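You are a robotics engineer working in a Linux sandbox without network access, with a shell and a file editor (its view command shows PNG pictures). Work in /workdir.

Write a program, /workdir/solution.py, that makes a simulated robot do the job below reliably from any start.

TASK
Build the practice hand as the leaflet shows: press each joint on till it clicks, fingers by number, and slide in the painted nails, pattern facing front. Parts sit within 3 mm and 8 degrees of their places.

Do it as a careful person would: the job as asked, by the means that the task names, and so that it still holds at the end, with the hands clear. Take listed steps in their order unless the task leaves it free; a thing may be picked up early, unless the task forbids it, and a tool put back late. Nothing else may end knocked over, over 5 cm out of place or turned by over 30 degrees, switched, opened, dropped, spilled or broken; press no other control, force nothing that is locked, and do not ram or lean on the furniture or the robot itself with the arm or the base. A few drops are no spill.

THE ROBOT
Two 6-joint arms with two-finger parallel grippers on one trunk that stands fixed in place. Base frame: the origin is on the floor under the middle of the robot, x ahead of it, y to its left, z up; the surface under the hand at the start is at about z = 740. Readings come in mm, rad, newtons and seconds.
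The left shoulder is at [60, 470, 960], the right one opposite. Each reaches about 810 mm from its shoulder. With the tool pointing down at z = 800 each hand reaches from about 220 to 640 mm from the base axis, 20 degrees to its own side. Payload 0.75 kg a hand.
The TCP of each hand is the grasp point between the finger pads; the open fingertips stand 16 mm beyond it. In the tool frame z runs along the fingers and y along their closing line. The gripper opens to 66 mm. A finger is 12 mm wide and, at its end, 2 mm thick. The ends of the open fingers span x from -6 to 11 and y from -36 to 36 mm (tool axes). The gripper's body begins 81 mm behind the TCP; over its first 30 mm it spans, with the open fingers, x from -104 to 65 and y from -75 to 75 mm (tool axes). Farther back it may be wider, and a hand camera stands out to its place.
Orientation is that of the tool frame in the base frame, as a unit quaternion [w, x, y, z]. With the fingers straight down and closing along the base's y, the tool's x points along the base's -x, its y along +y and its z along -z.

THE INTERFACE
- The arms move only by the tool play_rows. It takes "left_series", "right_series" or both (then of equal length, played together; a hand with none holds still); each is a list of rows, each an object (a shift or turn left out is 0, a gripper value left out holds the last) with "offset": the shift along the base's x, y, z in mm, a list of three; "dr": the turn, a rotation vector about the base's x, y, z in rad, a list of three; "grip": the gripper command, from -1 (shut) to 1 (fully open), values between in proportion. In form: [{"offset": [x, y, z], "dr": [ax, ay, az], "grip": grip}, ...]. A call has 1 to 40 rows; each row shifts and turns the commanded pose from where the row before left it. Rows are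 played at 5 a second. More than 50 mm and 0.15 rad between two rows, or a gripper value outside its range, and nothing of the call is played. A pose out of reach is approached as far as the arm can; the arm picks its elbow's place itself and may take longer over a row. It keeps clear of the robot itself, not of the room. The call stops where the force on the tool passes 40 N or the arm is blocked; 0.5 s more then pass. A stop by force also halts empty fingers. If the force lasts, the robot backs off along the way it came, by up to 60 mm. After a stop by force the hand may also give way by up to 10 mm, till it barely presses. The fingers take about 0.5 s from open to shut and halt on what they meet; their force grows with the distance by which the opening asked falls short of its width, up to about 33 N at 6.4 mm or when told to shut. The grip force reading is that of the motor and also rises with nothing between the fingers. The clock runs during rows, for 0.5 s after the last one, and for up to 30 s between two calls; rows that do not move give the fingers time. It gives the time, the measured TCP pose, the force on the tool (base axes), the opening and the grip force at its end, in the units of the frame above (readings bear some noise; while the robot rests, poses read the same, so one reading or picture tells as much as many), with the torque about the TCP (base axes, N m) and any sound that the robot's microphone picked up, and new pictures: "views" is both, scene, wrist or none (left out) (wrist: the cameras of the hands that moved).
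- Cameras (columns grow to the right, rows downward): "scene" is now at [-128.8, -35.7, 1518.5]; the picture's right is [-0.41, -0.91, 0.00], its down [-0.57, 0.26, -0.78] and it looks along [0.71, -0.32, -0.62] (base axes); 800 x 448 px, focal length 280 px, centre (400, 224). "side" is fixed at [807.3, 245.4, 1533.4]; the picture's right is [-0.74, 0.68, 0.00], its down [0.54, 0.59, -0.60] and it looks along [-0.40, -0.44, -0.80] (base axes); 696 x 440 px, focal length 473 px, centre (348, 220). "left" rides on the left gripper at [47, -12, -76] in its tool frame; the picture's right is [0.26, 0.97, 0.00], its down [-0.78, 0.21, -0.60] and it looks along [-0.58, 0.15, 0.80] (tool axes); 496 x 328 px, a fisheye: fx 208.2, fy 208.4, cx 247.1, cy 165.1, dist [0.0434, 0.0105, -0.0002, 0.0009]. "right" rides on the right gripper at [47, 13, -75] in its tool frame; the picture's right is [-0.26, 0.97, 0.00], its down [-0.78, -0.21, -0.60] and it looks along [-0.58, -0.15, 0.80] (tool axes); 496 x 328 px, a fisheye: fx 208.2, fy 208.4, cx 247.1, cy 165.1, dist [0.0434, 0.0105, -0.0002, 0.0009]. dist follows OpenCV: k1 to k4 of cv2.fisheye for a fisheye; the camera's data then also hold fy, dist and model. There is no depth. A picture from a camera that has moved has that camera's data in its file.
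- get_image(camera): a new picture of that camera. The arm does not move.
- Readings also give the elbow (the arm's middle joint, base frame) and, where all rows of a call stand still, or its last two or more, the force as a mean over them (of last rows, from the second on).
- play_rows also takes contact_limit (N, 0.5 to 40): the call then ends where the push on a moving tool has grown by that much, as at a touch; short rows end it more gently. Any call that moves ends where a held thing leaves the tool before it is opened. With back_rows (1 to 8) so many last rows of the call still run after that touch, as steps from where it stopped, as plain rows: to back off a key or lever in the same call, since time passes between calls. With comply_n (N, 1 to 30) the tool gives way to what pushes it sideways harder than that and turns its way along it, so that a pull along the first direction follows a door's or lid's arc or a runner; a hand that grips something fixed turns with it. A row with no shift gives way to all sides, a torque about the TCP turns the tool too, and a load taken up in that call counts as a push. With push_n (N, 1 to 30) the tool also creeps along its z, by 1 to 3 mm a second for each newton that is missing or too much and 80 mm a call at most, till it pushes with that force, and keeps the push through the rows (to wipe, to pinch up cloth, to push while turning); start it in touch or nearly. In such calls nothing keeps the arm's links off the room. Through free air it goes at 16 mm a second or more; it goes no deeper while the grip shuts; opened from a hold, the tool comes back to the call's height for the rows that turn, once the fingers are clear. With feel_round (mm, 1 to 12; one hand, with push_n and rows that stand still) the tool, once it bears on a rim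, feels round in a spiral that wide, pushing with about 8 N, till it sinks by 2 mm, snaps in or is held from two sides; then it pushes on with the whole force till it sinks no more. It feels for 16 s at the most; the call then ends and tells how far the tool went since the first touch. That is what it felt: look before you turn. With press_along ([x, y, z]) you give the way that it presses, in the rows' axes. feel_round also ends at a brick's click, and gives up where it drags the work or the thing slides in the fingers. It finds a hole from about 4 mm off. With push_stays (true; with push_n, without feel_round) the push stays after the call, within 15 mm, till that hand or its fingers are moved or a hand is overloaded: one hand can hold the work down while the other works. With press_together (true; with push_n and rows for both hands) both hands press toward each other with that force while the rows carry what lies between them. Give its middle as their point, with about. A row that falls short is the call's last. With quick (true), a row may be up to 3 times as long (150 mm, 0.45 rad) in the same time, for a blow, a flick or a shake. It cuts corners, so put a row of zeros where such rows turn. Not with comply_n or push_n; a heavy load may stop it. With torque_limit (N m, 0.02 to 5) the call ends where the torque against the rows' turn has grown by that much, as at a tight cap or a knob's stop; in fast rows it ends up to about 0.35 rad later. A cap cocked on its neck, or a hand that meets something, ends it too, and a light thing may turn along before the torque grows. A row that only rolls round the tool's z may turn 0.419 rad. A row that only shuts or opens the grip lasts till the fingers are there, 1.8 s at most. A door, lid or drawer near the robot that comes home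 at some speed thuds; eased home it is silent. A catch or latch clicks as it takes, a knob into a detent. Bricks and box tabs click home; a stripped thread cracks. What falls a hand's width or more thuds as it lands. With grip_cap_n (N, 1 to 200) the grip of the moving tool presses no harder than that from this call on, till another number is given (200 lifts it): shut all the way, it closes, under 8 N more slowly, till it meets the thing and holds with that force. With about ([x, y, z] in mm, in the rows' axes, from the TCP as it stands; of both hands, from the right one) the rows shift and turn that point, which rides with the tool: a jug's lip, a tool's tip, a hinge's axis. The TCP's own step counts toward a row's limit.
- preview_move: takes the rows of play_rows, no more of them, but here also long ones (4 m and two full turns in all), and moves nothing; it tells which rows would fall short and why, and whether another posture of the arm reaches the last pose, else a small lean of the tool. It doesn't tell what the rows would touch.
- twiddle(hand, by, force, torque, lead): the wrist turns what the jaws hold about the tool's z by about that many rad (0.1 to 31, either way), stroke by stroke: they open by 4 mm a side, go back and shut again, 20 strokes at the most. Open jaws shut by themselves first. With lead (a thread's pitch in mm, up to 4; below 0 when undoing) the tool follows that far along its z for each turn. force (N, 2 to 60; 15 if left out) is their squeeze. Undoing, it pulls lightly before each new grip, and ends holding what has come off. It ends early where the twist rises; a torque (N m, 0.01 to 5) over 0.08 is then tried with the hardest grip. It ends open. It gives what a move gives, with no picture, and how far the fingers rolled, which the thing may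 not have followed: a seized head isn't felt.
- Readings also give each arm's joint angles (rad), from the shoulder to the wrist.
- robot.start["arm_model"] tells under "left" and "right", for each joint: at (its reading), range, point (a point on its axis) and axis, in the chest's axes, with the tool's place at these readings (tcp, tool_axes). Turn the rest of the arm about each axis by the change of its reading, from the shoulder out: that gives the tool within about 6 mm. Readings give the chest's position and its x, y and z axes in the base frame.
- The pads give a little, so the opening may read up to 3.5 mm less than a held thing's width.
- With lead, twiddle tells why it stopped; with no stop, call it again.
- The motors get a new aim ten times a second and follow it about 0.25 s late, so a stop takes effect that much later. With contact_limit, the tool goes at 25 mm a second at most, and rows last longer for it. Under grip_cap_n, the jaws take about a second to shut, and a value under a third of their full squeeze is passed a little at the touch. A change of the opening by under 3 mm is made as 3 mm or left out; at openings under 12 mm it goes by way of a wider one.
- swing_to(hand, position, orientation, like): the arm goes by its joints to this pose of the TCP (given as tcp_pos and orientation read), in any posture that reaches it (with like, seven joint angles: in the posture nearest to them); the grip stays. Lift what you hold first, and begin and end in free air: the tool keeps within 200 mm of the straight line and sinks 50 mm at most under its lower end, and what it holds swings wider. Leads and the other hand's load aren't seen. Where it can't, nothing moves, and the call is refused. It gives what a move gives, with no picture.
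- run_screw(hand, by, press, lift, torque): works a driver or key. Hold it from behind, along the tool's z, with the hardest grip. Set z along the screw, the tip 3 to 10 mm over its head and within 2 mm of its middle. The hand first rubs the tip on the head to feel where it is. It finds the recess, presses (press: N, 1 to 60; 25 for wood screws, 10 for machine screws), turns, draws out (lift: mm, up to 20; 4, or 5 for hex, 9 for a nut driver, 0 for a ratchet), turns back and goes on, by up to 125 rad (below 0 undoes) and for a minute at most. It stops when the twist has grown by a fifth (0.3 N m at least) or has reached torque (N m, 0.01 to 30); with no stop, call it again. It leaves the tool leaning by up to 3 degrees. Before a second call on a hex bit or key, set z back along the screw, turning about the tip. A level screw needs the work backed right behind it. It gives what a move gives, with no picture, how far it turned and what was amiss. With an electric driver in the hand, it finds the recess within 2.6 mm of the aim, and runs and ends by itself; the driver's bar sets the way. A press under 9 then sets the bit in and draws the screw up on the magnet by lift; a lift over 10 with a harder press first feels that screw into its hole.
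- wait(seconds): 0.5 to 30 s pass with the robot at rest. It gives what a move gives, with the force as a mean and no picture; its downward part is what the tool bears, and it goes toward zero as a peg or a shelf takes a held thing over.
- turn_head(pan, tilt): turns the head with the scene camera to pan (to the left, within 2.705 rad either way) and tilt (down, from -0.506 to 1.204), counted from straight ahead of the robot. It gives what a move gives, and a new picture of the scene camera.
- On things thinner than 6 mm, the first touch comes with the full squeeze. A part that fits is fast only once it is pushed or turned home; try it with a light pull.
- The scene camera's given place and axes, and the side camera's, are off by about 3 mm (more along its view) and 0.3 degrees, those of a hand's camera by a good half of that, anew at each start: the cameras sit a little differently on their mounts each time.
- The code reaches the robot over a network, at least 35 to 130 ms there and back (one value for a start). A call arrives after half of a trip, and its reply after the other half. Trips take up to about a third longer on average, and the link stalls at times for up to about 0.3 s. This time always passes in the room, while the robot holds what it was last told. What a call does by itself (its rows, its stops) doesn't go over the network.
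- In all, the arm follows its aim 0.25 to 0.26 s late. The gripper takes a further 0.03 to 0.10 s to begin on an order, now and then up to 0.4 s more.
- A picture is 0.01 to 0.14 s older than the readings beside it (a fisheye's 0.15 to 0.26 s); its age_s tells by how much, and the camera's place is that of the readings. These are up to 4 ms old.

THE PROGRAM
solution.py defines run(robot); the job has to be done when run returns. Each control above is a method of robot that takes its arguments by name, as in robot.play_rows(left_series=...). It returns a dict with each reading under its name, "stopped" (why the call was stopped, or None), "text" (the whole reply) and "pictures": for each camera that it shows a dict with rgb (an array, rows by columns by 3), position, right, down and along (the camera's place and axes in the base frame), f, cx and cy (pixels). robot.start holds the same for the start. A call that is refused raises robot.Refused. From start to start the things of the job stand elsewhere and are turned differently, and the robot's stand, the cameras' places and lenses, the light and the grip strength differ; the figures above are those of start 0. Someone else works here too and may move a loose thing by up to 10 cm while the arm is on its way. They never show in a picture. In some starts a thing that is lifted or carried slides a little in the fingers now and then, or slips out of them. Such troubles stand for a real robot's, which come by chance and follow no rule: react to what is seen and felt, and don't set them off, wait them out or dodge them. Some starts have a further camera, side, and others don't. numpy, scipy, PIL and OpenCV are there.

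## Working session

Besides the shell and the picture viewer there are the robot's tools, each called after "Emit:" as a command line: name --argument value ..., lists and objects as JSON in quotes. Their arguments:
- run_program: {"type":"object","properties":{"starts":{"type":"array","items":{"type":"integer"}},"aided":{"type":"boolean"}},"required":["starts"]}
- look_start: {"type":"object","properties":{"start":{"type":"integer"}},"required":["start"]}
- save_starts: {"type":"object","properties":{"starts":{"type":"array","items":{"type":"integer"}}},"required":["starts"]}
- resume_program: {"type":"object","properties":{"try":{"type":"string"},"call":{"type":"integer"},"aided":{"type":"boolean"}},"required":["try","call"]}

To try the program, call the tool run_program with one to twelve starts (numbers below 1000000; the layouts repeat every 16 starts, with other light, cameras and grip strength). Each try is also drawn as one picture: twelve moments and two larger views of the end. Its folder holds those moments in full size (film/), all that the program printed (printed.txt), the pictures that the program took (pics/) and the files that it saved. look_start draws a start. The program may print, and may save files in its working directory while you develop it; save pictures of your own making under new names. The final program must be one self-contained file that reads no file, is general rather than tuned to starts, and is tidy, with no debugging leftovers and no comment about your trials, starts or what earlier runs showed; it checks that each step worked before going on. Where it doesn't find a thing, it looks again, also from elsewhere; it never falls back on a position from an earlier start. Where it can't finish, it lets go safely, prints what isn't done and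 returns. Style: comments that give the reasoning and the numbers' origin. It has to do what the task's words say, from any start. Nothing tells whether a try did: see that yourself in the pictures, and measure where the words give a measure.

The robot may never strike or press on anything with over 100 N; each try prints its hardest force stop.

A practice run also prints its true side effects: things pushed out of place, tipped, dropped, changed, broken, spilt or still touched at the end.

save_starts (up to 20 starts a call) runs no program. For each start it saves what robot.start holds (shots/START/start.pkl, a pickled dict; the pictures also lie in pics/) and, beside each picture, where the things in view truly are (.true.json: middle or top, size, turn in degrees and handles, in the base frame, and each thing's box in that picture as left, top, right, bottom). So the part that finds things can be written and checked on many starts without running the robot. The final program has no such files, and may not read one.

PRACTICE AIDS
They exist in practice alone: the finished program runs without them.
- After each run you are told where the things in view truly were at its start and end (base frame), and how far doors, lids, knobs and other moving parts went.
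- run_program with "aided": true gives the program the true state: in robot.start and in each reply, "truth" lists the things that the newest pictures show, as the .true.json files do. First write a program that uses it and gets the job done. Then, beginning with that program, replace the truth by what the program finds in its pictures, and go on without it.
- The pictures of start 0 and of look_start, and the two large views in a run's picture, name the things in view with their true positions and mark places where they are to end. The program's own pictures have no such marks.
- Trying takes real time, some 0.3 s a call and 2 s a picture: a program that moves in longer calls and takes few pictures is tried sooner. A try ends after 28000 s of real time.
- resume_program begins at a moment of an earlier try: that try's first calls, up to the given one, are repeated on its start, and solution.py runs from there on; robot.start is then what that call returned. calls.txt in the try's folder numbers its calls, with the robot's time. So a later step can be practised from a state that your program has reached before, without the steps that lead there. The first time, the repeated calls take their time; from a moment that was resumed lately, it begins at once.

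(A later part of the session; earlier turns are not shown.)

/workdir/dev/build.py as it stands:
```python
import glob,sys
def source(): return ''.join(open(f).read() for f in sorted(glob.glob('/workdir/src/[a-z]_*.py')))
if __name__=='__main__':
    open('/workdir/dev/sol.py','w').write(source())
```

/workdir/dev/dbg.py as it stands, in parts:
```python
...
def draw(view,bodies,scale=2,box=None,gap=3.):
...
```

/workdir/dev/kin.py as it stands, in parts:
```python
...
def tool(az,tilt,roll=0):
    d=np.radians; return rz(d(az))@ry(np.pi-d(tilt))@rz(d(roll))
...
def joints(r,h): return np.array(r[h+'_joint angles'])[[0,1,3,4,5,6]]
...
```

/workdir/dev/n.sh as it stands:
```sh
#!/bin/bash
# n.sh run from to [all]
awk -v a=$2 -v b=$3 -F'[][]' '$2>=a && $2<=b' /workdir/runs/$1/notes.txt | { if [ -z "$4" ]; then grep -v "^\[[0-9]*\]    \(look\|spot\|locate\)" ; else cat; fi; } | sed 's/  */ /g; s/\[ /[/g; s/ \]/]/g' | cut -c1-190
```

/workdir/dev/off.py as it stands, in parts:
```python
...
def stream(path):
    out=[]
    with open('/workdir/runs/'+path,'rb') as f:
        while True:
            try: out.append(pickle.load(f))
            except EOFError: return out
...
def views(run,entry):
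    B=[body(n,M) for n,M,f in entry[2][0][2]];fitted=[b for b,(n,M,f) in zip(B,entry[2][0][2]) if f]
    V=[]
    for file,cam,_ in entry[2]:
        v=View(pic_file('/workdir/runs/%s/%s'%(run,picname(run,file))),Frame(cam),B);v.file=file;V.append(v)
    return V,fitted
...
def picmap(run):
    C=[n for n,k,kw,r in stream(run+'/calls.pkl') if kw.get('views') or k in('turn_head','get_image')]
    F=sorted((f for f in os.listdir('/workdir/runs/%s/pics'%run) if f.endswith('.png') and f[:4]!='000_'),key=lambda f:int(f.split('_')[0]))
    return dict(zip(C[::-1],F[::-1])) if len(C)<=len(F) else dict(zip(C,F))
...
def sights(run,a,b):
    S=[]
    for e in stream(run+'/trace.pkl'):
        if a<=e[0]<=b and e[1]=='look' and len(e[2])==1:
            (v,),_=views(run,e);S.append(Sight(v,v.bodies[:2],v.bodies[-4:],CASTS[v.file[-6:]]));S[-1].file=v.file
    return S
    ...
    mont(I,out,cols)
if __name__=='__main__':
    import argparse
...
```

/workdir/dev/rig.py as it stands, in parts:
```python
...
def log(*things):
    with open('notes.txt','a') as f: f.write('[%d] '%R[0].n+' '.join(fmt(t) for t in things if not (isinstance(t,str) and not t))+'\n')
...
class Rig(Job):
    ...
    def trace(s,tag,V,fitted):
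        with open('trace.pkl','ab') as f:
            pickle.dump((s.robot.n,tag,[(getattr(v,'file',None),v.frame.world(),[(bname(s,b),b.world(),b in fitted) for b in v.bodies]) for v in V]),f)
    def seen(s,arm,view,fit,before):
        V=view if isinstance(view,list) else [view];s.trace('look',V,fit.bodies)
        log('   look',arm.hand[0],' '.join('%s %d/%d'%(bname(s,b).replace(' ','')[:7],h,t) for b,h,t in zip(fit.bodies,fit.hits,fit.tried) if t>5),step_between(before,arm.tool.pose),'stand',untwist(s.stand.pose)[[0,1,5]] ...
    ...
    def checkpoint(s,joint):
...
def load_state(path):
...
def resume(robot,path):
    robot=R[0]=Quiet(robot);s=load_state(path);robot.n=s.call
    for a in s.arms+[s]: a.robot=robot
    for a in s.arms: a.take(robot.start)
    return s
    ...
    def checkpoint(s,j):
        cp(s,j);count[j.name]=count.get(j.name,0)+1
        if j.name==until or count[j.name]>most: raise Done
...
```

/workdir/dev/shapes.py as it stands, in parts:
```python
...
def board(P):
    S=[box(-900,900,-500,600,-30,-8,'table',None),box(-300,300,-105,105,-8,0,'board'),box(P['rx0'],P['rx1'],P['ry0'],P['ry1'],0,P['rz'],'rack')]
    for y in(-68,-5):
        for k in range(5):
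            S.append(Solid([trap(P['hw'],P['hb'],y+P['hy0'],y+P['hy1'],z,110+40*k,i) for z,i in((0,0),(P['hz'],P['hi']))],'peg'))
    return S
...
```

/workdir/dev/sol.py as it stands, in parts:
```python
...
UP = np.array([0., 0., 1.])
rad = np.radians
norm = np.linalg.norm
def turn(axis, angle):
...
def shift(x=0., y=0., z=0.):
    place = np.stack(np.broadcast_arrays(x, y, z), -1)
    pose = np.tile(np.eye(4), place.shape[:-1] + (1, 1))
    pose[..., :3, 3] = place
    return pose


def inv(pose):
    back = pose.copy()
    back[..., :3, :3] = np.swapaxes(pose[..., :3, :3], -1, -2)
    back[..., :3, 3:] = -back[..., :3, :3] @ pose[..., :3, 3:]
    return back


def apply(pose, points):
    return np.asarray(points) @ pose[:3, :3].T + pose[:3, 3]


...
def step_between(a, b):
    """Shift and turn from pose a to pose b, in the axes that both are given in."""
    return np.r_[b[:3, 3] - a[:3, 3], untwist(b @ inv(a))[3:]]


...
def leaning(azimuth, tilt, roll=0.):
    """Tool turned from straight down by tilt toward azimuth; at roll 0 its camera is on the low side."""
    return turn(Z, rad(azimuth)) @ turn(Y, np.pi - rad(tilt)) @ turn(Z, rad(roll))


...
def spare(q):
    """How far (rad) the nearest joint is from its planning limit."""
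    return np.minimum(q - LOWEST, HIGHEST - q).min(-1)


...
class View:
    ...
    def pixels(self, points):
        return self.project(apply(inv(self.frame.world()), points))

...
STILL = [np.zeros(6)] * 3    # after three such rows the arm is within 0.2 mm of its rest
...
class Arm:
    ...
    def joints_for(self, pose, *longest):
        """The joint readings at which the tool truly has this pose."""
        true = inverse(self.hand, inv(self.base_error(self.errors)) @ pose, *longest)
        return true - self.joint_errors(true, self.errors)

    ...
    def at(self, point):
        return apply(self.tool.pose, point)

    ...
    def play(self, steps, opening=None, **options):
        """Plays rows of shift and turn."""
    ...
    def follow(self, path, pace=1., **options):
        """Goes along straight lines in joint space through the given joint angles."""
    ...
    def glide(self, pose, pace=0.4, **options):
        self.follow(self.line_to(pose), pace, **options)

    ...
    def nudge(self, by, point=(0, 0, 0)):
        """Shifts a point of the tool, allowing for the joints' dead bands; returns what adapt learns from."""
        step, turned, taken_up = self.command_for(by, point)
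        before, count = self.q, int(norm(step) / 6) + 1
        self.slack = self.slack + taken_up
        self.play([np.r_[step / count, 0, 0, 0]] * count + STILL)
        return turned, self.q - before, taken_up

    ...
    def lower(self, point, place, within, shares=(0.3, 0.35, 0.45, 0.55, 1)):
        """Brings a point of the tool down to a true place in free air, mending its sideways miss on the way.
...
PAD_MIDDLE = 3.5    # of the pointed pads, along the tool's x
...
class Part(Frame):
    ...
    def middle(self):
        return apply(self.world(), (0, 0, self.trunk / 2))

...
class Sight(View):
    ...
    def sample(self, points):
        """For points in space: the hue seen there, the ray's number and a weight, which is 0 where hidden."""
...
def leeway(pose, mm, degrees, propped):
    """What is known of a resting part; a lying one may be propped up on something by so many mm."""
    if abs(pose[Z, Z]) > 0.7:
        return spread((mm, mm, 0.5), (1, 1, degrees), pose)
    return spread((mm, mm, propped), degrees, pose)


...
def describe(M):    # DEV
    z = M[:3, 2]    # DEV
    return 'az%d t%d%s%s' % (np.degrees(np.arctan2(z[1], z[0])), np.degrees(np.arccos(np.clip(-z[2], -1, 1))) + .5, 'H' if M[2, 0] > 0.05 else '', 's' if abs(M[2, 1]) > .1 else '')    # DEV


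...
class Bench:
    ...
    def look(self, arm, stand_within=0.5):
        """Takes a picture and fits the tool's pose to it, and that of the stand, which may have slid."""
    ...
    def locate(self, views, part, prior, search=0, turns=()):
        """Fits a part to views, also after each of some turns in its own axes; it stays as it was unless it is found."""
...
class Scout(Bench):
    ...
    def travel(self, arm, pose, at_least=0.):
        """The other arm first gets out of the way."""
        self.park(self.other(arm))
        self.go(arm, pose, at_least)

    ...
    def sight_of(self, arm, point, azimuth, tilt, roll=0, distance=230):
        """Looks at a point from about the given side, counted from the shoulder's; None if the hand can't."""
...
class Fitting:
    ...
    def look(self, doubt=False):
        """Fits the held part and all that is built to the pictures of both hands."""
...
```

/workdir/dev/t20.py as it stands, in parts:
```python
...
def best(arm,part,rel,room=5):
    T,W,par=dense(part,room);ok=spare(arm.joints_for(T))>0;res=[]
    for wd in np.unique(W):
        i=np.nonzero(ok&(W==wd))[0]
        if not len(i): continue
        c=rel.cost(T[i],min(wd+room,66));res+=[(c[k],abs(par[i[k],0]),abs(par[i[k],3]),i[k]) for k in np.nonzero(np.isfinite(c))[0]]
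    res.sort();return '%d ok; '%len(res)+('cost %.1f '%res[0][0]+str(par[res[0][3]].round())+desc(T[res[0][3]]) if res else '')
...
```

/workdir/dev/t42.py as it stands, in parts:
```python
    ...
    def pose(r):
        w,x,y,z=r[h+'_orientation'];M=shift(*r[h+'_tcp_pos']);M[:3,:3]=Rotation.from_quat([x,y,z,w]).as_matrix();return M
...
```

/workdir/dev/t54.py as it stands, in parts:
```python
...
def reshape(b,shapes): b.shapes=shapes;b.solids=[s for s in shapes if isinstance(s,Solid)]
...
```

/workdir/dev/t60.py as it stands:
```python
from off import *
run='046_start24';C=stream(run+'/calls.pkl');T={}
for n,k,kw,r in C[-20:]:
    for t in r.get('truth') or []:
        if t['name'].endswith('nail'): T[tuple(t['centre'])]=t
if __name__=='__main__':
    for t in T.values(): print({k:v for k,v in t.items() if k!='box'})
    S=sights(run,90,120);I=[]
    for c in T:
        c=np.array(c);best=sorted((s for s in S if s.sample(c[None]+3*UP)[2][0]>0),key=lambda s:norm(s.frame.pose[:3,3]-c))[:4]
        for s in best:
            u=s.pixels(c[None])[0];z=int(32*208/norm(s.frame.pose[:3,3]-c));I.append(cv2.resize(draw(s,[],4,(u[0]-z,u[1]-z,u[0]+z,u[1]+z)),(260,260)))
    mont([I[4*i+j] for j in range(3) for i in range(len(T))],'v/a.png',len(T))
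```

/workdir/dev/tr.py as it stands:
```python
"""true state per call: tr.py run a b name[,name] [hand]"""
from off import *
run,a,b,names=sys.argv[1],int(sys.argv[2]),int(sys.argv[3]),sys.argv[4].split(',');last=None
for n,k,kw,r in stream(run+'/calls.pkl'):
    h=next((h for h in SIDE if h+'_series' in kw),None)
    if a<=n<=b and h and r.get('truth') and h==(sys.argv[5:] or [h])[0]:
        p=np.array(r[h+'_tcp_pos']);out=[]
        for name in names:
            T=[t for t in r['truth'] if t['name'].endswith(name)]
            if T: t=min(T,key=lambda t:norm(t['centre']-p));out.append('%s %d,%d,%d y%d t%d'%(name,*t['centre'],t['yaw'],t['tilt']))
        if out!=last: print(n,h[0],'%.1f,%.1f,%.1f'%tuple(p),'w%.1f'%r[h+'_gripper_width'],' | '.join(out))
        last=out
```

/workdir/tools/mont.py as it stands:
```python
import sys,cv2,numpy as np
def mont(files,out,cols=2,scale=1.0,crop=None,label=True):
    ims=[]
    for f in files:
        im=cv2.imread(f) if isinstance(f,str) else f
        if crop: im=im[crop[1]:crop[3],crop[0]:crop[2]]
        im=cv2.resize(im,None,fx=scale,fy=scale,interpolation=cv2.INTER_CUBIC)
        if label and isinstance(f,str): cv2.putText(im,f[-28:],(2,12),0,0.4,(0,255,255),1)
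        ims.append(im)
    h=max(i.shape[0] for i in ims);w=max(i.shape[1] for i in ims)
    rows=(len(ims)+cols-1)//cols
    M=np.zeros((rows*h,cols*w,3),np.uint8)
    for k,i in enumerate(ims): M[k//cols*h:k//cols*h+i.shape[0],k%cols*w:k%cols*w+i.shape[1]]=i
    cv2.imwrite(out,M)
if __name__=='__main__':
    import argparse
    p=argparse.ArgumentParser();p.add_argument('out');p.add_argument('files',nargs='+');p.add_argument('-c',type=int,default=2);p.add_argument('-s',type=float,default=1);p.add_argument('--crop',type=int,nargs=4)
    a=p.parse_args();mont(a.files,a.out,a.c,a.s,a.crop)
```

```bash
cd /workdir && cat > dev/t61.py <<'E'
from t60 import *
for t in T.values(): print({k:v for k,v in t.items() if k!='box'})
S=sights(run,0,200)+sights('045_start24',0,36);print(len(S),[s.file for s in S])
job=load_state('046_start24/s0146.pkl');I=[]
S0=sights('045_start24',0,36)
c=apply(job.board.pose,(190,62,22))
L=sorted(S0,key=lambda s:-apply(inv(job.board.pose),s.frame.pose[:3,3])[1])[:2]
for s in L:
    print(apply(inv(job.board.pose),s.frame.pose[:3,3]));u=s.pixels(c[None])[0];I.append(cv2.resize(draw(s,[],4,(u[0]-110,u[1]-45,u[0]+110,u[1]+45)),(1100,450)))
mont(I,'v/a.png',1)
E
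cd dev && python t61.py; ls ../start0/pics; cat dbg.py | head -60
```

```text
{'name': 'painted nail', 'centre': [484.0, -253.0, 749.0], 'size': [12.0, 2.0, 38.0], 'yaw': -64.0, 'tilt': 90, 'foot_top_z': [747.0, 751.0]}
{'name': 'painted nail', 'centre': [457.0, -327.0, 749.0], 'size': [12.0, 2.0, 38.0], 'yaw': -151.0, 'tilt': 90, 'foot_top_z': [748.0, 750.0]}
{'name': 'painted nail', 'centre': [420.0, -115.0, 745.0], 'size': [12.0, 2.0, 38.0], 'yaw': 88.0, 'tilt': 77, 'foot_top_z': [739.0, 752.0]}
{'name': 'painted nail', 'centre': [382.0, -229.0, 741.0], 'size': [12.0, 2.0, 38.0], 'yaw': -92.0, 'tilt': 90, 'foot_top_z': [739.0, 743.0]}
{'name': 'painted nail', 'centre': [313.0, -165.0, 741.0], 'size': [12.0, 2.0, 38.0], 'yaw': -90.0, 'tilt': 90, 'foot_top_z': [739.0, 743.0]}
46 ['pics/039_right.png', 'pics/046_right.png', 'pics/053_right.png', 'pics/060_right.png', 'pics/066_right.png', 'pics/073_right.png', 'pics/081_right.png', 'pics/088_right.png', 'pics/093_right.png', 'pics/100_right.png', 'pics/106_right.png', 'pics/108_right.png', 'pics/110_right.png', 'pics/112_right.png', 'pics/114_right.png', 'pics/116_right.png', 'pics/118_right.png', 'pics/121_left.png', 'pics/124_right.png', 'pics/126_right.png', 'pics/128_right.png', 'pics/130_right.png', 'pics/132_right.png', 'pics/134_right.png', 'pics/136_right.png', 'pics/138_right.png', 'pics/140_right.png', 'pics/142_right.png', 'pics/144_right.png', 'pics/146_right.png', 'pics/005_right.png', 'pics/007_right.png', 'pics/009_right.png', 'pics/011_right.png', 'pics/013_right.png', 'pics/015_right.png', 'pics/017_right.png', 'pics/019_right.png', 'pics/021_right.png', 'pics/024_left.png', 'pics/026_left.png', 'pics/028_left.png', 'pics/030_left.png', 'pics/032_left.png', 'pics/034_left.png', 'pics/036_left.png']
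[102.75  35.76 219.46]
[198.51  -3.06 201.63]
000_left.json
000_left.png
000_right.json
000_right.png
000_scene.json
000_scene.png
000_side.json
000_side.png
import sys,pickle,time,json,os,glob
sys.path.insert(0,'/workdir/dev');sys.path.insert(0,'/workdir/tools')
from sol import *
import sol
from mont import mont
np.set_printoptions(precision=2,suppress=True,linewidth=220)
class Spy:
    def __init__(s,robot): s._r=robot;s.start=robot.start;s.Refused=robot.Refused;s.n=0;s.log=[];s.truth=None;s.t=0
    def __getattr__(s,k):
        if k.startswith('__'): raise AttributeError(k)
        def f(**kw):
            t=time.time();r=getattr(s._r,k)(**kw);s.n+=1;s.t+=time.time()-t
            ex=[l for l in r['text'].split('\n') if l and not l.startswith(('left_','right_','time_s','chest','head','left joints','right joints','truth','stops so far'))]
            ex=[l[:110] for l in ex if not l.startswith('pictures')]
            if ex or r.get('stopped'): print(f'   [{s.n}] TEXT',ex)
            if r.get('truth'): s.truth=r['truth']
            s.log.append((s.n,k,kw,{a:b for a,b in r.items() if a!='pictures'}));return r
        return f
def draw(view,bodies,scale=2,box=None,gap=3.):
    im=cv2.resize((255*(view.image[:,:,::-1]/255)**.8).astype(np.uint8),None,fx=scale,fy=scale,interpolation=cv2.INTER_CUBIC)
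    S=view.outline(bodies,gap) if bodies else None
    if S:
        off,w=view.find_edges(S,2)
        for u,o,ww in zip(S['pixel'],off,w):
            col=(0,255,0) if abs(o)<.6 and ww>0 else (0,0,255) if ww>0 else (255,100,0)
            cv2.circle(im,tuple(np.round(((u+.5)*scale-.5)*4).astype(int)),3 if scale<4 else 5,col,-1,cv2.LINE_AA,2)
    if box is not None:
        p=int(200*scale);im=np.pad(im,((p,p),(p,p),(0,0)));b=[int(x*scale)+p for x in box];im=im[b[1]:b[3],b[0]:b[2]]
    return np.ascontiguousarray(im[::-1,::-1]) if view.fisheye is not None else im
def truth_of(start):
    th={}
    for f in glob.glob(f'/workdir/shots/{start%16}/pics/*.true.json'):
        for t in json.load(open(f))['things']: th[(t['name'],tuple(t['centre']))]=t
    return list(th.values())
def pic_file(path):
    p=json.load(open(path[:-4]+'.json'));p={k:(np.array(v) if isinstance(v,list) else v) for k,v in p.items()};p['rgb']=cv2.imread(path)[:,:,::-1].copy();return p
```

```bash
cd /workdir && cat > dev/t61.py <<'E'
from t60 import *
S=sights(run,100,200);I=[]
def ortho(s,c,yaw,k=6):
    u,v=np.meshgrid(np.arange(-16*k,16*k)/k,np.arange(-28*k,28*k)/k)
    P=apply(shift(*c)@turn(Z,rad(yaw)),np.c_[u.ravel(),-v.ravel(),0*u.ravel()])
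    m=s.pixels(P).astype(np.float32).reshape(u.shape+(2,))
    return np.clip(cv2.remap(s.image,m,None,cv2.INTER_CUBIC),0,255)[:,:,::-1].astype(np.uint8)
for j in range(3):
  for c,t in T.items():
    c=np.array(c);best=sorted((s for s in S if s.sample(c[None]+3*UP)[2][0]>0),key=lambda s:norm(s.frame.pose[:3,3]-c))
    I.append(ortho(best[j],c,t['yaw']));print(best[j].file,int(norm(best[j].frame.pose[:3,3]-c)),end='; ')
mont(I,'/workdir/v/a.png',5)
E
cd dev && python t61.py
```

```text
pics/100_right.png 211; pics/126_right.png 206; pics/118_right.png 224; pics/116_right.png 212; pics/132_right.png 238; pics/126_right.png 222; pics/110_right.png 218; pics/116_right.png 230; pics/136_right.png 223; pics/108_right.png 240; pics/130_right.png 228; pics/130_right.png 225; pics/114_right.png 248; pics/140_right.png 229; pics/134_right.png 241; 
```

View /workdir/v/a.png

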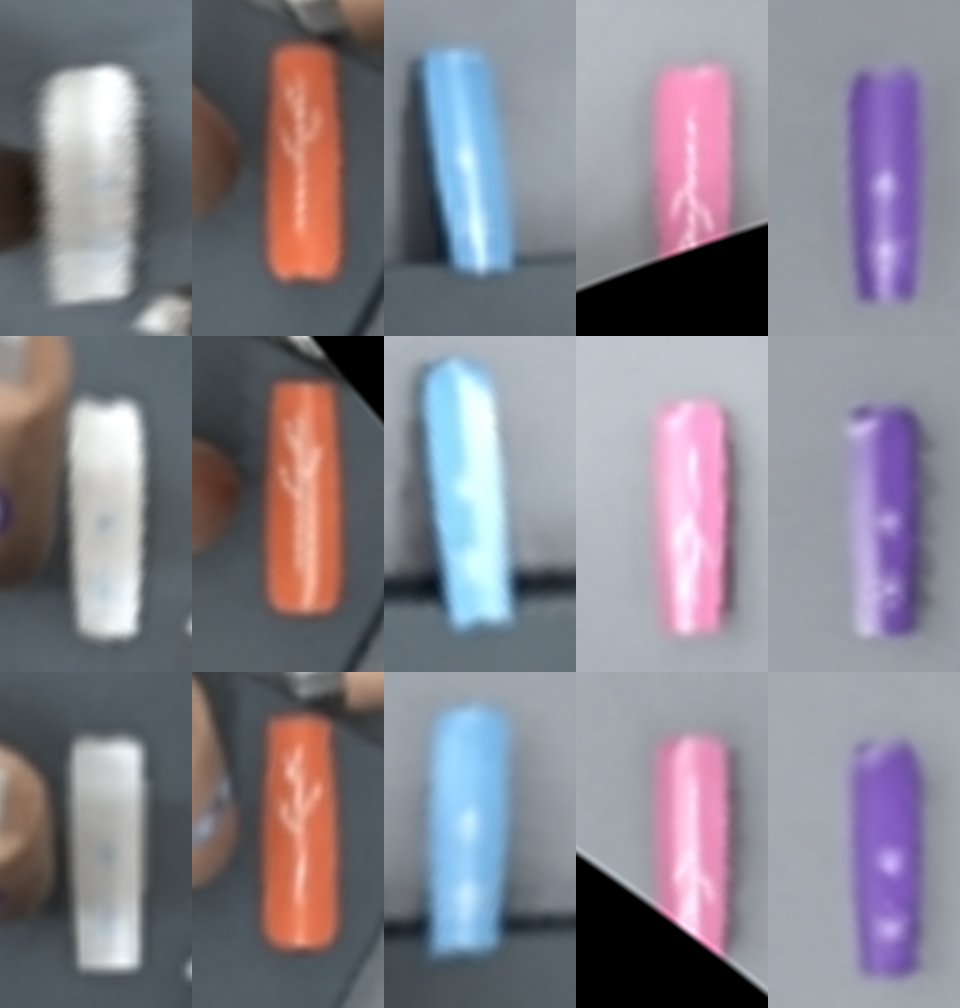

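```bash
cd /workdir && cat > dev/t62.py <<'E'
from off import *
L=[]
for run in ('045_start24','044_start20','043_start20','046_start24'):
  for e in stream(run+'/trace.pkl'):
    for k,(file,cam,B) in enumerate(e[2]):
        for n,M,f in B:
            if n.startswith('nail') and file:
                eye=apply(inv(M),cam[:3,3])-(0,0,28);d=norm(eye);loc=apply(inv(cam),apply(M,(0,0,28)))
                if eye[1]>0.25*d and loc[2]>0.62*d: L.append((eye[1]/d*200/d,run,e,k,n,M,d))
L.sort(key=lambda t:-t[0]);I=[];seen=set()
for s,run,e,k,n,M,d in L:
    if (run,e[2][k][0]) in seen: continue
    seen.add((run,e[2][k][0]));v=views(run,e)[0][k];print(run,e[0],n,round(s,2),int(d))
    u,w=np.meshgrid(np.arange(-96,96)/6,np.arange(-30,270)[::-1]/6)
    m=v.pixels(apply(M,np.c_[u.ravel(),0*u.ravel(),w.ravel()])).astype(np.float32).reshape(u.shape+(2,))
    I.append(np.clip(cv2.remap(v.image,m,None,cv2.INTER_CUBIC),0,255)[:,:,::-1].astype(np.uint8))
    if len(I)==10: break
mont(I,'/workdir/v/a.png',5)
E
cd dev && python t62.py; python tr.py 046_start24 36 110 nail | head -50
```

```text
37 l 292.3,466.2,1057.2 w66.1 nail 605,-158,769 y-90 t0
44 r 607.7,-162.5,794.7 w1.1 nail 605,-157,769 y-90 t0
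45 r 608.0,-162.4,814.6 w1.1 nail 605,-158,789 y-89 t0
46 r 608.1,-162.3,815.0 w1.1 nail 606,-157,789 y-89 t0
47 r 411.9,-180.8,861.8 w1.1 nail 424,-167,849 y-61 t67
48 r 364.9,-223.2,807.2 w1.1 nail 373,-215,787 y-80 t41
49 r 381.8,-236.0,803.1 w1.1 nail 390,-229,783 y-90 t40
50 r 382.3,-235.5,803.2 w30.0 nail 382,-229,741 y-92 t90
51 r 564.9,-151.5,887.2 w66.1 nail 605,-198,769 y-90 t0
58 r 608.1,-202.7,795.7 w1.1 nail 605,-198,769 y-89 t1
59 r 607.5,-204.1,812.6 w1.1 nail 605,-199,786 y-88 t0
61 r 432.9,-80.0,826.8 w1.1 nail 414,-74,804 y-92 t40
62 r 437.2,-84.3,812.0 w1.1 nail 418,-79,789 y-91 t40
63 r 438.4,-84.4,812.3 w30.0 nail 421,-115,745 y88 t77
65 r 607.2,-242.1,831.0 w66.1 nail 604,-238,769 y-90 t0
71 r 607.3,-242.8,794.9 w1.1 nail 605,-238,769 y-90 t0
72 r 607.2,-243.5,813.2 w1.1 nail 604,-239,787 y-90 t1
73 r 607.5,-243.5,813.7 w1.1 nail 604,-239,788 y-90 t1
74 r 526.6,-226.8,883.0 w1.1 nail 542,-215,872 y-74 t74
75 r 495.7,-251.8,823.2 w1.1 nail 507,-244,805 y-90 t50
76 r 494.3,-251.7,818.5 w1.1 nail 506,-244,800 y-90 t49
77 r 494.7,-252.1,818.2 w30.0 nail 484,-253,749 y-64 t90
79 r 597.8,-237.0,897.1 w66.1 nail 604,-278,769 y-90 t0
86 r 606.9,-283.1,795.0 w1.1 nail 604,-278,769 y-89 t0
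87 r 607.6,-283.7,814.3 w1.1 nail 605,-279,788 y-89 t0
88 r 607.8,-283.7,814.7 w1.1 nail 605,-279,789 y-89 t0
89 r 330.6,-173.7,845.5 w1.1 nail 332,-168,822 y-91 t10
90 r 327.8,-172.3,843.2 w1.1 nail 329,-166,819 y-91 t10
91 r 326.5,-173.3,841.6 w30.0 nail 313,-165,741 y-90 t90
92 r 606.4,-319.9,830.1 w66.1 nail 604,-318,769 y-90 t0
98 r 605.2,-320.5,794.6 w1.1 nail 604,-318,769 y-88 t1
99 r 605.6,-320.5,813.9 w1.1 nail 604,-318,788 y-88 t1
100 r 605.8,-320.5,814.3 w1.1 nail 604,-318,789 y-88 t1
101 r 435.8,-317.5,825.2 w1.1 nail 422,-316,801 y-90 t29
102 r 435.2,-318.9,820.2 w1.1 nail 422,-317,796 y-90 t30
103 r 435.4,-318.9,819.3 w30.0 nail 457,-327,749 y-151 t90
105 r 362.8,-208.8,895.7 w66.1 nail 382,-229,741 y-92 t90Traceback (most recent call last):
  File "/workdir/dev/t62.py", line 18, in <module>
    mont(I,'/workdir/v/a.png',5)
    ~~~~^^^^^^^^^^^^^^^^^^^^^^^^
  File "/workdir/tools/mont.py", line 10, in mont
    h=max(i.shape[0] for i in ims);w=max(i.shape[1] for i in ims)
ValueError: max() iterable argument is empty
```

View /workdir/v/a.png

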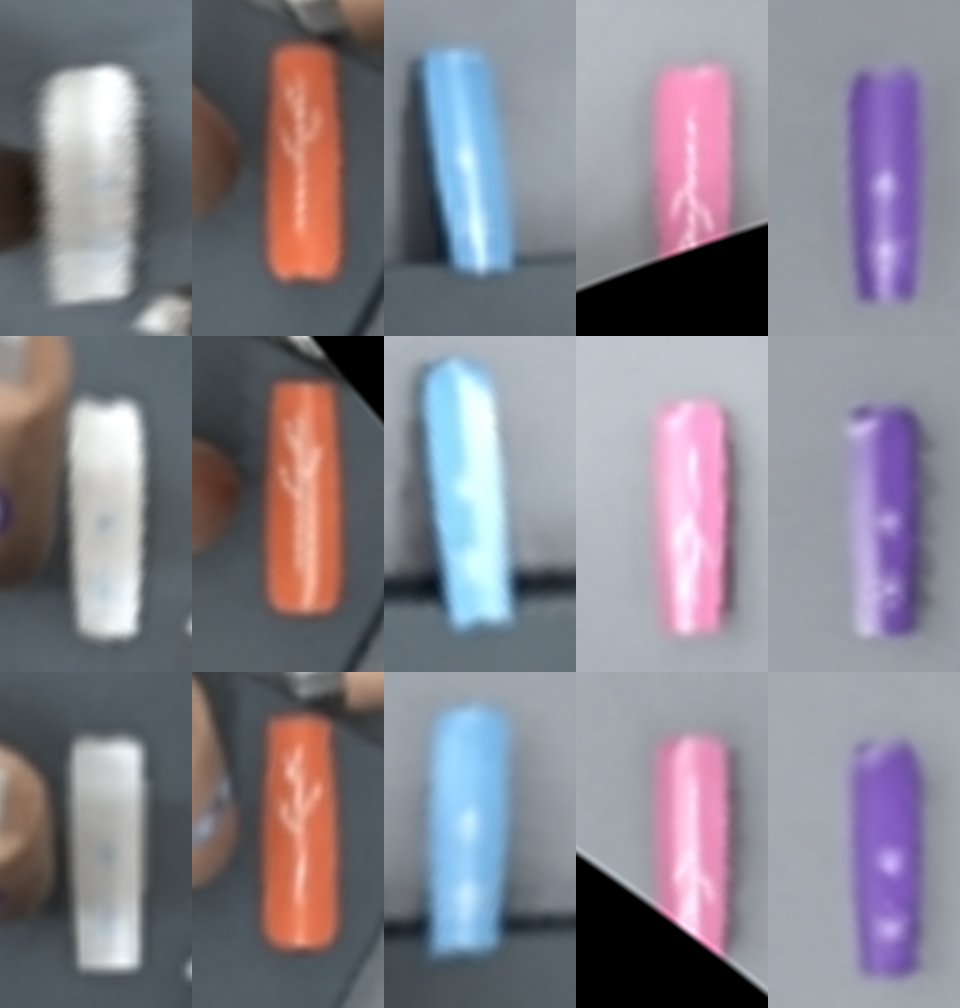

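```bash
cd /workdir && cat > dev/x44.py <<'E'
from rig import *
POSES={5:(313,-165,741,-90,90),4:(382,-229,741,-92,90),2:(457,-327,749,-151,-90),1:(484,-253,749,-64,90),3:(420,-115,745,88,77)}
def pose_of(n):
    x,y,z,yaw,t=POSES[n];return shift(x,y,z)@turn(Z,rad(yaw))@turn(X,rad(t))@shift(z=-18.8)
def truth(job,c):
    T=[t for t in job.robot.truth if t['name'].endswith('nail')];t=min(T,key=lambda t:norm(t['centre']-c));return str((t['centre'],t['yaw'],t['tilt']))
def experiment(robot,path):
    job=resume(robot,path);arm=job.arms[0]
    try:
        N={}
        for n in POSES:
            p=next(p for p in job.missing if p.name=='nail %d'%n);job.missing.remove(p);job.parts.append(p);p.pose=pose_of(n);p.parent=None;N[n]=p
        for n in POSES:
            for az,tilt in ((-90,20),(-40,30),(10,30),(60,30),(110,15)):
                s=job.sight_of(arm,N[n].middle(),az,tilt,0,140);log('sight',n,az,bool(s))
        job.checkpoint(job.joints[0])
        for n,tilt,cap in ((5,90,10),(4,65,10),(2,75,200)):
            p=N[n];az=90 if p.pose[2,1]<0 else 270
            depth=16+(3*np.cos(rad(tilt))+1.4)/np.sin(rad(tilt))
            g=shift(z=30)@leaning(az,tilt,0)@shift(-PAD_MIDDLE,0,-depth)
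            goal=p.pose@g;log('goal',describe(goal),spare(arm.joints_for(goal)))
            if spare(arm.joints_for(goal))<0:
                g=shift(z=30)@leaning(az,tilt,180)@shift(-PAD_MIDDLE,0,-depth-0.4);goal=p.pose@g;log('goal',describe(goal),spare(arm.joints_for(goal)))
            if spare(arm.joints_for(goal))<0: continue
            job.travel(arm,goal,35);job.look(arm);arm.glide(shift(z=30)@goal,opening=21)
            v=job.look(arm);job.locate([v],p,lambda M:leeway(M,2,5,0.4),8);goal=p.pose@g
            arm.lower((0,0,0),goal[:3,3],1.5);log('low',step_between(goal,arm.tool.pose),arm.force)
            arm.nudge(-6*UP);log('down',step_between(goal,arm.tool.pose),arm.force)
            arm.play(STILL*2,0,grip_cap_n=cap);log('grip',arm.width,arm.reply['right_finger_force'],step_between(goal,arm.tool.pose),truth(job,p.middle()))
            arm.glide(shift(z=25)@arm.tool.pose);job.look(arm);log('lifted',arm.width,truth(job,p.middle()))
            arm.follow([arm.q+[0,-.25,0,0,0,0]]);arm.follow([arm.q+[0.3,0,0,0,0,0]]);arm.follow([arm.q-[0.3,0,0,0,0,0]]);job.look(arm);log('swung',arm.width,truth(job,arm.at((0,0,0))),arm.at((0,0,16)))
            arm.glide(shift(z=3)@goal);arm.play(STILL*2,21,grip_cap_n=200);arm.glide(shift(z=30)@goal)
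    except Exception: print(traceback.format_exc()[-900:])
E
cat > solution.py <<'E'
import sys; sys.path.insert(0,'/workdir/dev')
from x44 import experiment
def run(robot): experiment(robot,'046_start24/s0146.pkl')
E
python dev/build.py; head -3 runs/046_start24/calls.txt; wc -l runs/046_start24/calls.txt
```

```text
1 3.2 s play_rows
2 6.4 s play_rows
3 7.5 s turn_head
146 runs/046_start24/calls.txt
```

Emit:
resume_program --try "046_start24" --call 146 --aided true

```text
start 24: the program ran to its end; ended at 526 s after 82 calls; force stops 0; side effects: ph nail is still touched; picture: runs/047_start24/film.png
truly, at the start (base frame, mm): wrist cuff middle [485.0, 155.0, 759.0], turned 166.0 degrees; painted nail middle [605.0, -238.0, 769.0], turned -90.0 degrees; painted nail middle [605.0, -198.0, 769.0], turned -90.0 degrees; painted nail middle [605.0, -158.0, 769.0], turned -90.0 degrees; painted nail middle [605.0, -278.0, 769.0], turned -90.0 degrees; practice palm middle [588.0, 138.0, 795.0], turned -90.0 degrees; practice thumb middle [458.0, -363.0, 748.0], turned 130.0 degrees; practice fingertip middle [581.0, -202.0, 757.0], turned 1.0 degrees; practice finger middle [475.0, -158.0, 774.0], turned -90.0 degrees; practice fingertip middle [560.0, -162.0, 757.0], turned 41.0 degrees; practice finger middle [475.0, -318.0, 779.0], turned -90.0 degrees; practice fingertip middle [518.0, 50.0, 757.0], turned 162.0 degrees; practice finger middle [475.0, -198.0, 776.0], turned -90.0 degrees; practice fingertip middle [688.0, -198.0, 749.0], turned -179.0 degrees; practice finger middle [475.0, -238.0, 770.0], turned -90.0 degrees; practice fingertip middle [561.0, -277.0, 757.0], turned -116.0 degrees
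truly, at the end (base frame, mm): wrist cuff middle [485.0, 155.0, 759.0], turned 166.0 degrees; painted nail middle [483.0, -253.0, 749.0], turned 116.0 degrees; painted nail middle [439.0, -320.0, 749.0], turned -94.0 degrees; painted nail middle [432.0, -78.0, 747.0], turned -87.0 degrees; painted nail middle [381.0, -227.0, 756.0], turned 179.0 degrees; painted nail middle [310.0, -163.0, 741.0], turned -91.0 degrees; practice palm middle [588.0, 138.0, 795.0], turned -90.0 degrees; practice thumb middle [458.0, -363.0, 748.0], turned 130.0 degrees; practice fingertip middle [580.0, -202.0, 757.0], turned 1.0 degrees; practice finger middle [474.0, -158.0, 774.0], turned -90.0 degrees; practice fingertip middle [560.0, -162.0, 757.0], turned 41.0 degrees; practice finger middle [474.0, -318.0, 779.0], turned -90.0 degrees; practice fingertip middle [518.0, 50.0, 757.0], turned 162.0 degrees; practice finger middle [474.0, -198.0, 776.0], turned -90.0 degrees; practice fingertip middle [688.0, -198.0, 749.0], turned -179.0 degrees; practice finger middle [474.0, -238.0, 770.0], turned -90.0 degrees
back (most recent call last):
  File "/workdir/dev/x44.py", line 30, in experiment
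    arm.glide(shift(z=25)@arm.tool.pose);job.look(arm);log('lifted',arm.width,truth(job,p.middle()))
    ~~~~~~~~~^^^^^^^^^^^^^^^^^^^^^^^^^^^
  File "/workdir/dev/sol.py", line 800, in glide
    self.follow(self.line_to(pose), pace, **options)
    ~~~~~~~~~~~^^^^^^^^^^^^^^^^^^^^^^^^^^^^^^^^^^^^^
  File "/workdir/dev/sol.py", line 790, in follow
    self.play([step_between(a, b) for a, b in zip(poses, poses[1:])] + STILL, **options)
    ~~~~~~~~~^^^^^^^^^^^^^^^^^^^^^^^^^^^^^^^^^^^^^^^^^^^^^^^^^^^^^^^^^^^^^^^^^^^^^^^^^^^
  File "/workdir/dev/sol.py", line 763, in play
    raise Stopped('the %s hand was stopped: %s' % (self.hand, reply['stopped'] or 'out of reach'))
sol.Stopped: the right hand was stopped: stopped in row 3 (right hand): the held thing left the tool; the commanded pose is now the measured one
```

```bash
cd /workdir && dev/n.sh 047_start24 195 300 all | grep -v look; python dev/tr.py 047_start24 195 230 nail; python dev/off.py 047_start24 $(grep -o '^\[[0-9]*\]    look' runs/047_start24/notes.txt | tr -dc '0-9\n' | tail -6) -t look -s 1.2 -c 3
```

```text
[196] sight 3.0 110.0 1.0
[196] ===== cuff t=466
[196] goal az123 t0 0.4
[200] locate nail 5 24/45 FAILED [4.3 -0. 3.7 -0.2 3.1 -0.6]
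[205] low [-0.1 -0.6 -0.2 0.4 -0.3 0.2] [-2.2 -4.2 2.2]
[206] down [0.3 0.1 -2.6 0.4 -0.3 0.2] [-5.1 -5.7 11.2]
[207] grip 10.6 10.6 [1.2 -1.1 -2.7 0.2 0.1 -0.] ([312.0, -163.0, 741.0], -91.0, 90)
[209] lifted 10.3 ([312.0, -162.0, 761.0], -91.0, 90)
[213] swung 10.6 ([336.0, -131.0, 867.0], -91.0, 99) [322.7 -134.3 864.2]
[216] goal az-1 t25H 0.1
[220] locate nail 4 45/47 [0.2 0. 3. 1.3 3. 0.1]
[225] low [0.3 -0.1 0.4 0.1 1.8 -3.4] [-2.2 -2.9 2.3]
[226] down [0.6 0.8 -0. -0.1 1.2 -3.7] [-10.8 -10.4 20.9]
[227] grip 8.4 19.0 [1.4 5.9 0. 0.3 0.9 -3.1] ([384.0, -223.0, 742.0], -89.0, 90)
[228] TEXT ['stopped in row 3 (right hand): the held thing left the tool; the commanded pose is now the measured one'] stopped in row 3 (right hand): the held 
195 r 431.4,-121.8,801.9 w66.1 nail 432,-78,747 y-87 t71
197 r 302.4,-167.7,792.5 w66.1 nail 311,-167,741 y-91 t90
206 r 302.6,-166.3,756.5 w21.7 nail 312,-166,741 y-91 t90
207 r 303.5,-167.4,756.4 w10.6 nail 312,-163,741 y-91 t90
208 r 302.5,-166.5,775.4 w10.3 nail 311,-162,761 y-91 t90
209 r 302.6,-166.3,775.5 w10.3 nail 312,-162,761 y-91 t90
210 r 323.6,-139.2,877.8 w10.3 nail 335,-132,866 y-91 t99
211 r 215.3,-76.8,878.1 w10.3 nail 224,-65,867 y-74 t99
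212 r 324.8,-138.4,879.1 w10.6 nail 336,-132,867 y-91 t99
213 r 324.9,-138.3,879.2 w10.6 nail 336,-131,867 y-91 t99
214 r 301.0,-167.3,762.4 w10.6 nail 310,-163,747 y-91 t90
215 r 300.9,-167.1,762.4 w21.7 nail 310,-163,741 y-91 t90
217 r 363.7,-230.3,792.5 w66.1 nail 381,-228,741 y-89 t90
227 r 364.1,-230.2,755.9 w8.4 nail 384,-223,742 y-89 t90
228 r 358.4,-233.4,764.8 w1.5 nail 381,-227,756 y179 t96
```

View /workdir/v/a.png

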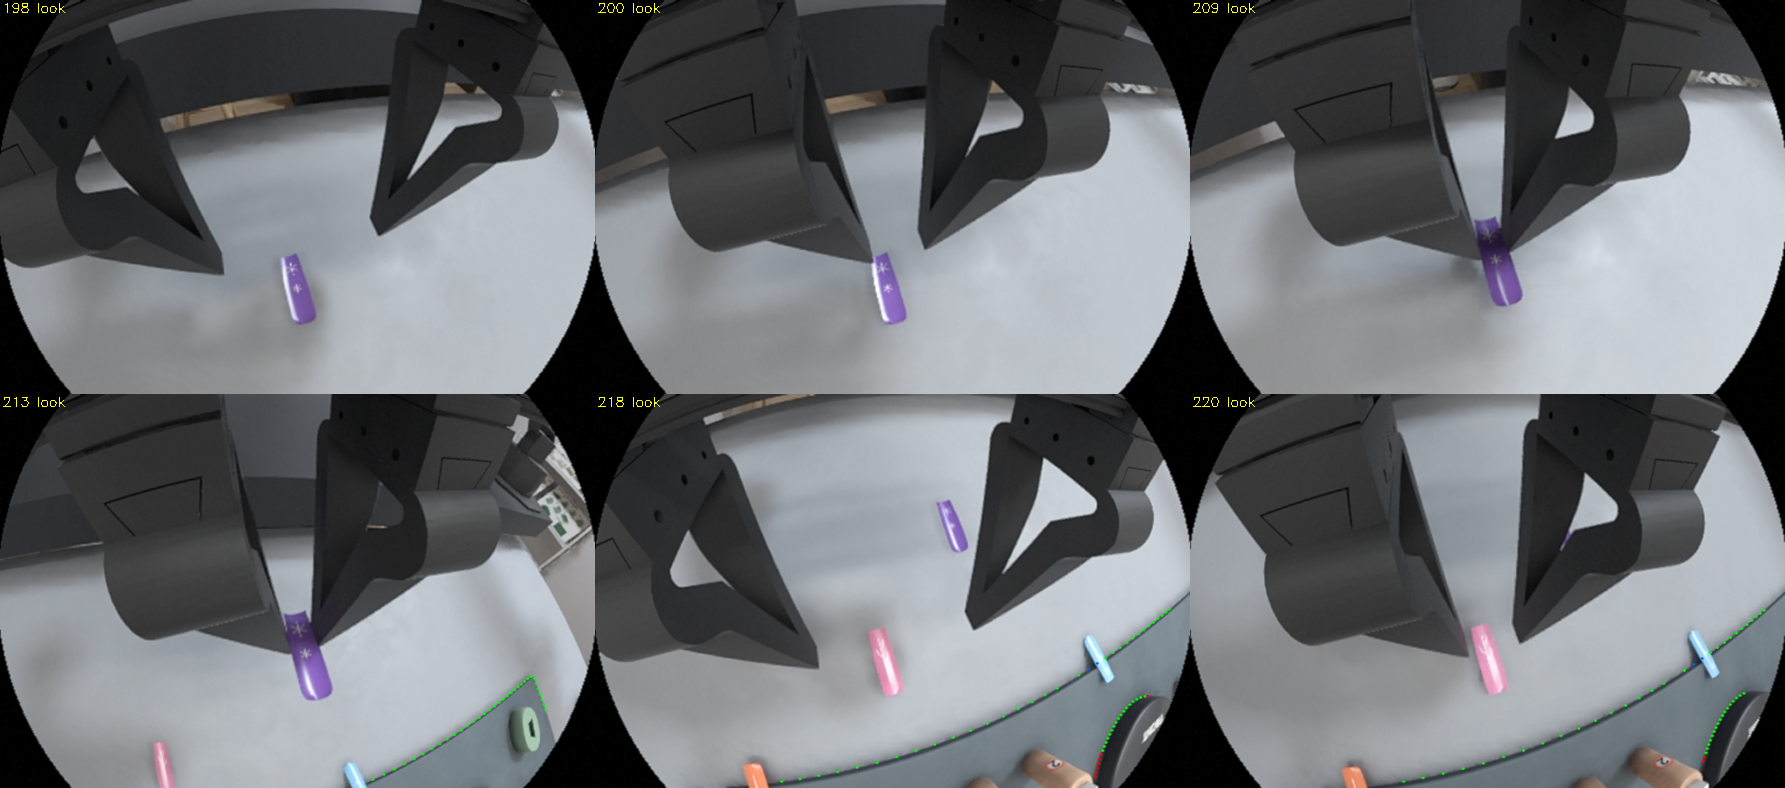

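```bash
cd /workdir && cat > dev/t63.py <<'E'
from off import *
run='047_start24';C=stream(run+'/calls.pkl');T={}
for n,k,kw,r in C:
  if n<197:
    for t in r.get('truth') or []:
        if t['name'].endswith('nail'): T[tuple(np.round(np.array(t['centre'])/20))]=t
T=list(T.values());S=sights(run,140,196)
if __name__=='__main__':
  for t in T: print(t['centre'],t['yaw'],t['tilt'])
  I=[]
  for j in range(4):
    for t in T:
        c=np.array(t['centre']);best=sorted((s for s in S if s.sample(c[None]+3*UP)[2][0]>0),key=lambda s:norm(s.frame.pose[:3,3]-c))
        s=best[j];u=s.pixels(c[None])[0];d=norm(s.frame.pose[:3,3]-c);z=int(23*208/d)
        I.append(cv2.resize(draw(s,[],4,(u[0]-z,u[1]-z,u[0]+z,u[1]+z)),(280,280)))
        e=apply(inv(shift(*c)@turn(Z,rad(t['yaw']))),s.frame.pose[:3,3]);cv2.putText(I[-1],'%d,%d,%d'%tuple(e),(2,12),0,.45,(0,255,255),1)
  mont(I,'/workdir/v/a.png',5)
E
cd dev && python t63.py
```

```text
[483.0, -253.0, 749.0] 116.0 90
[439.0, -320.0, 749.0] -94.0 90
[432.0, -78.0, 747.0] -87.0 71
[381.0, -228.0, 741.0] -89.0 90
[311.0, -167.0, 741.0] -91.0 90
```

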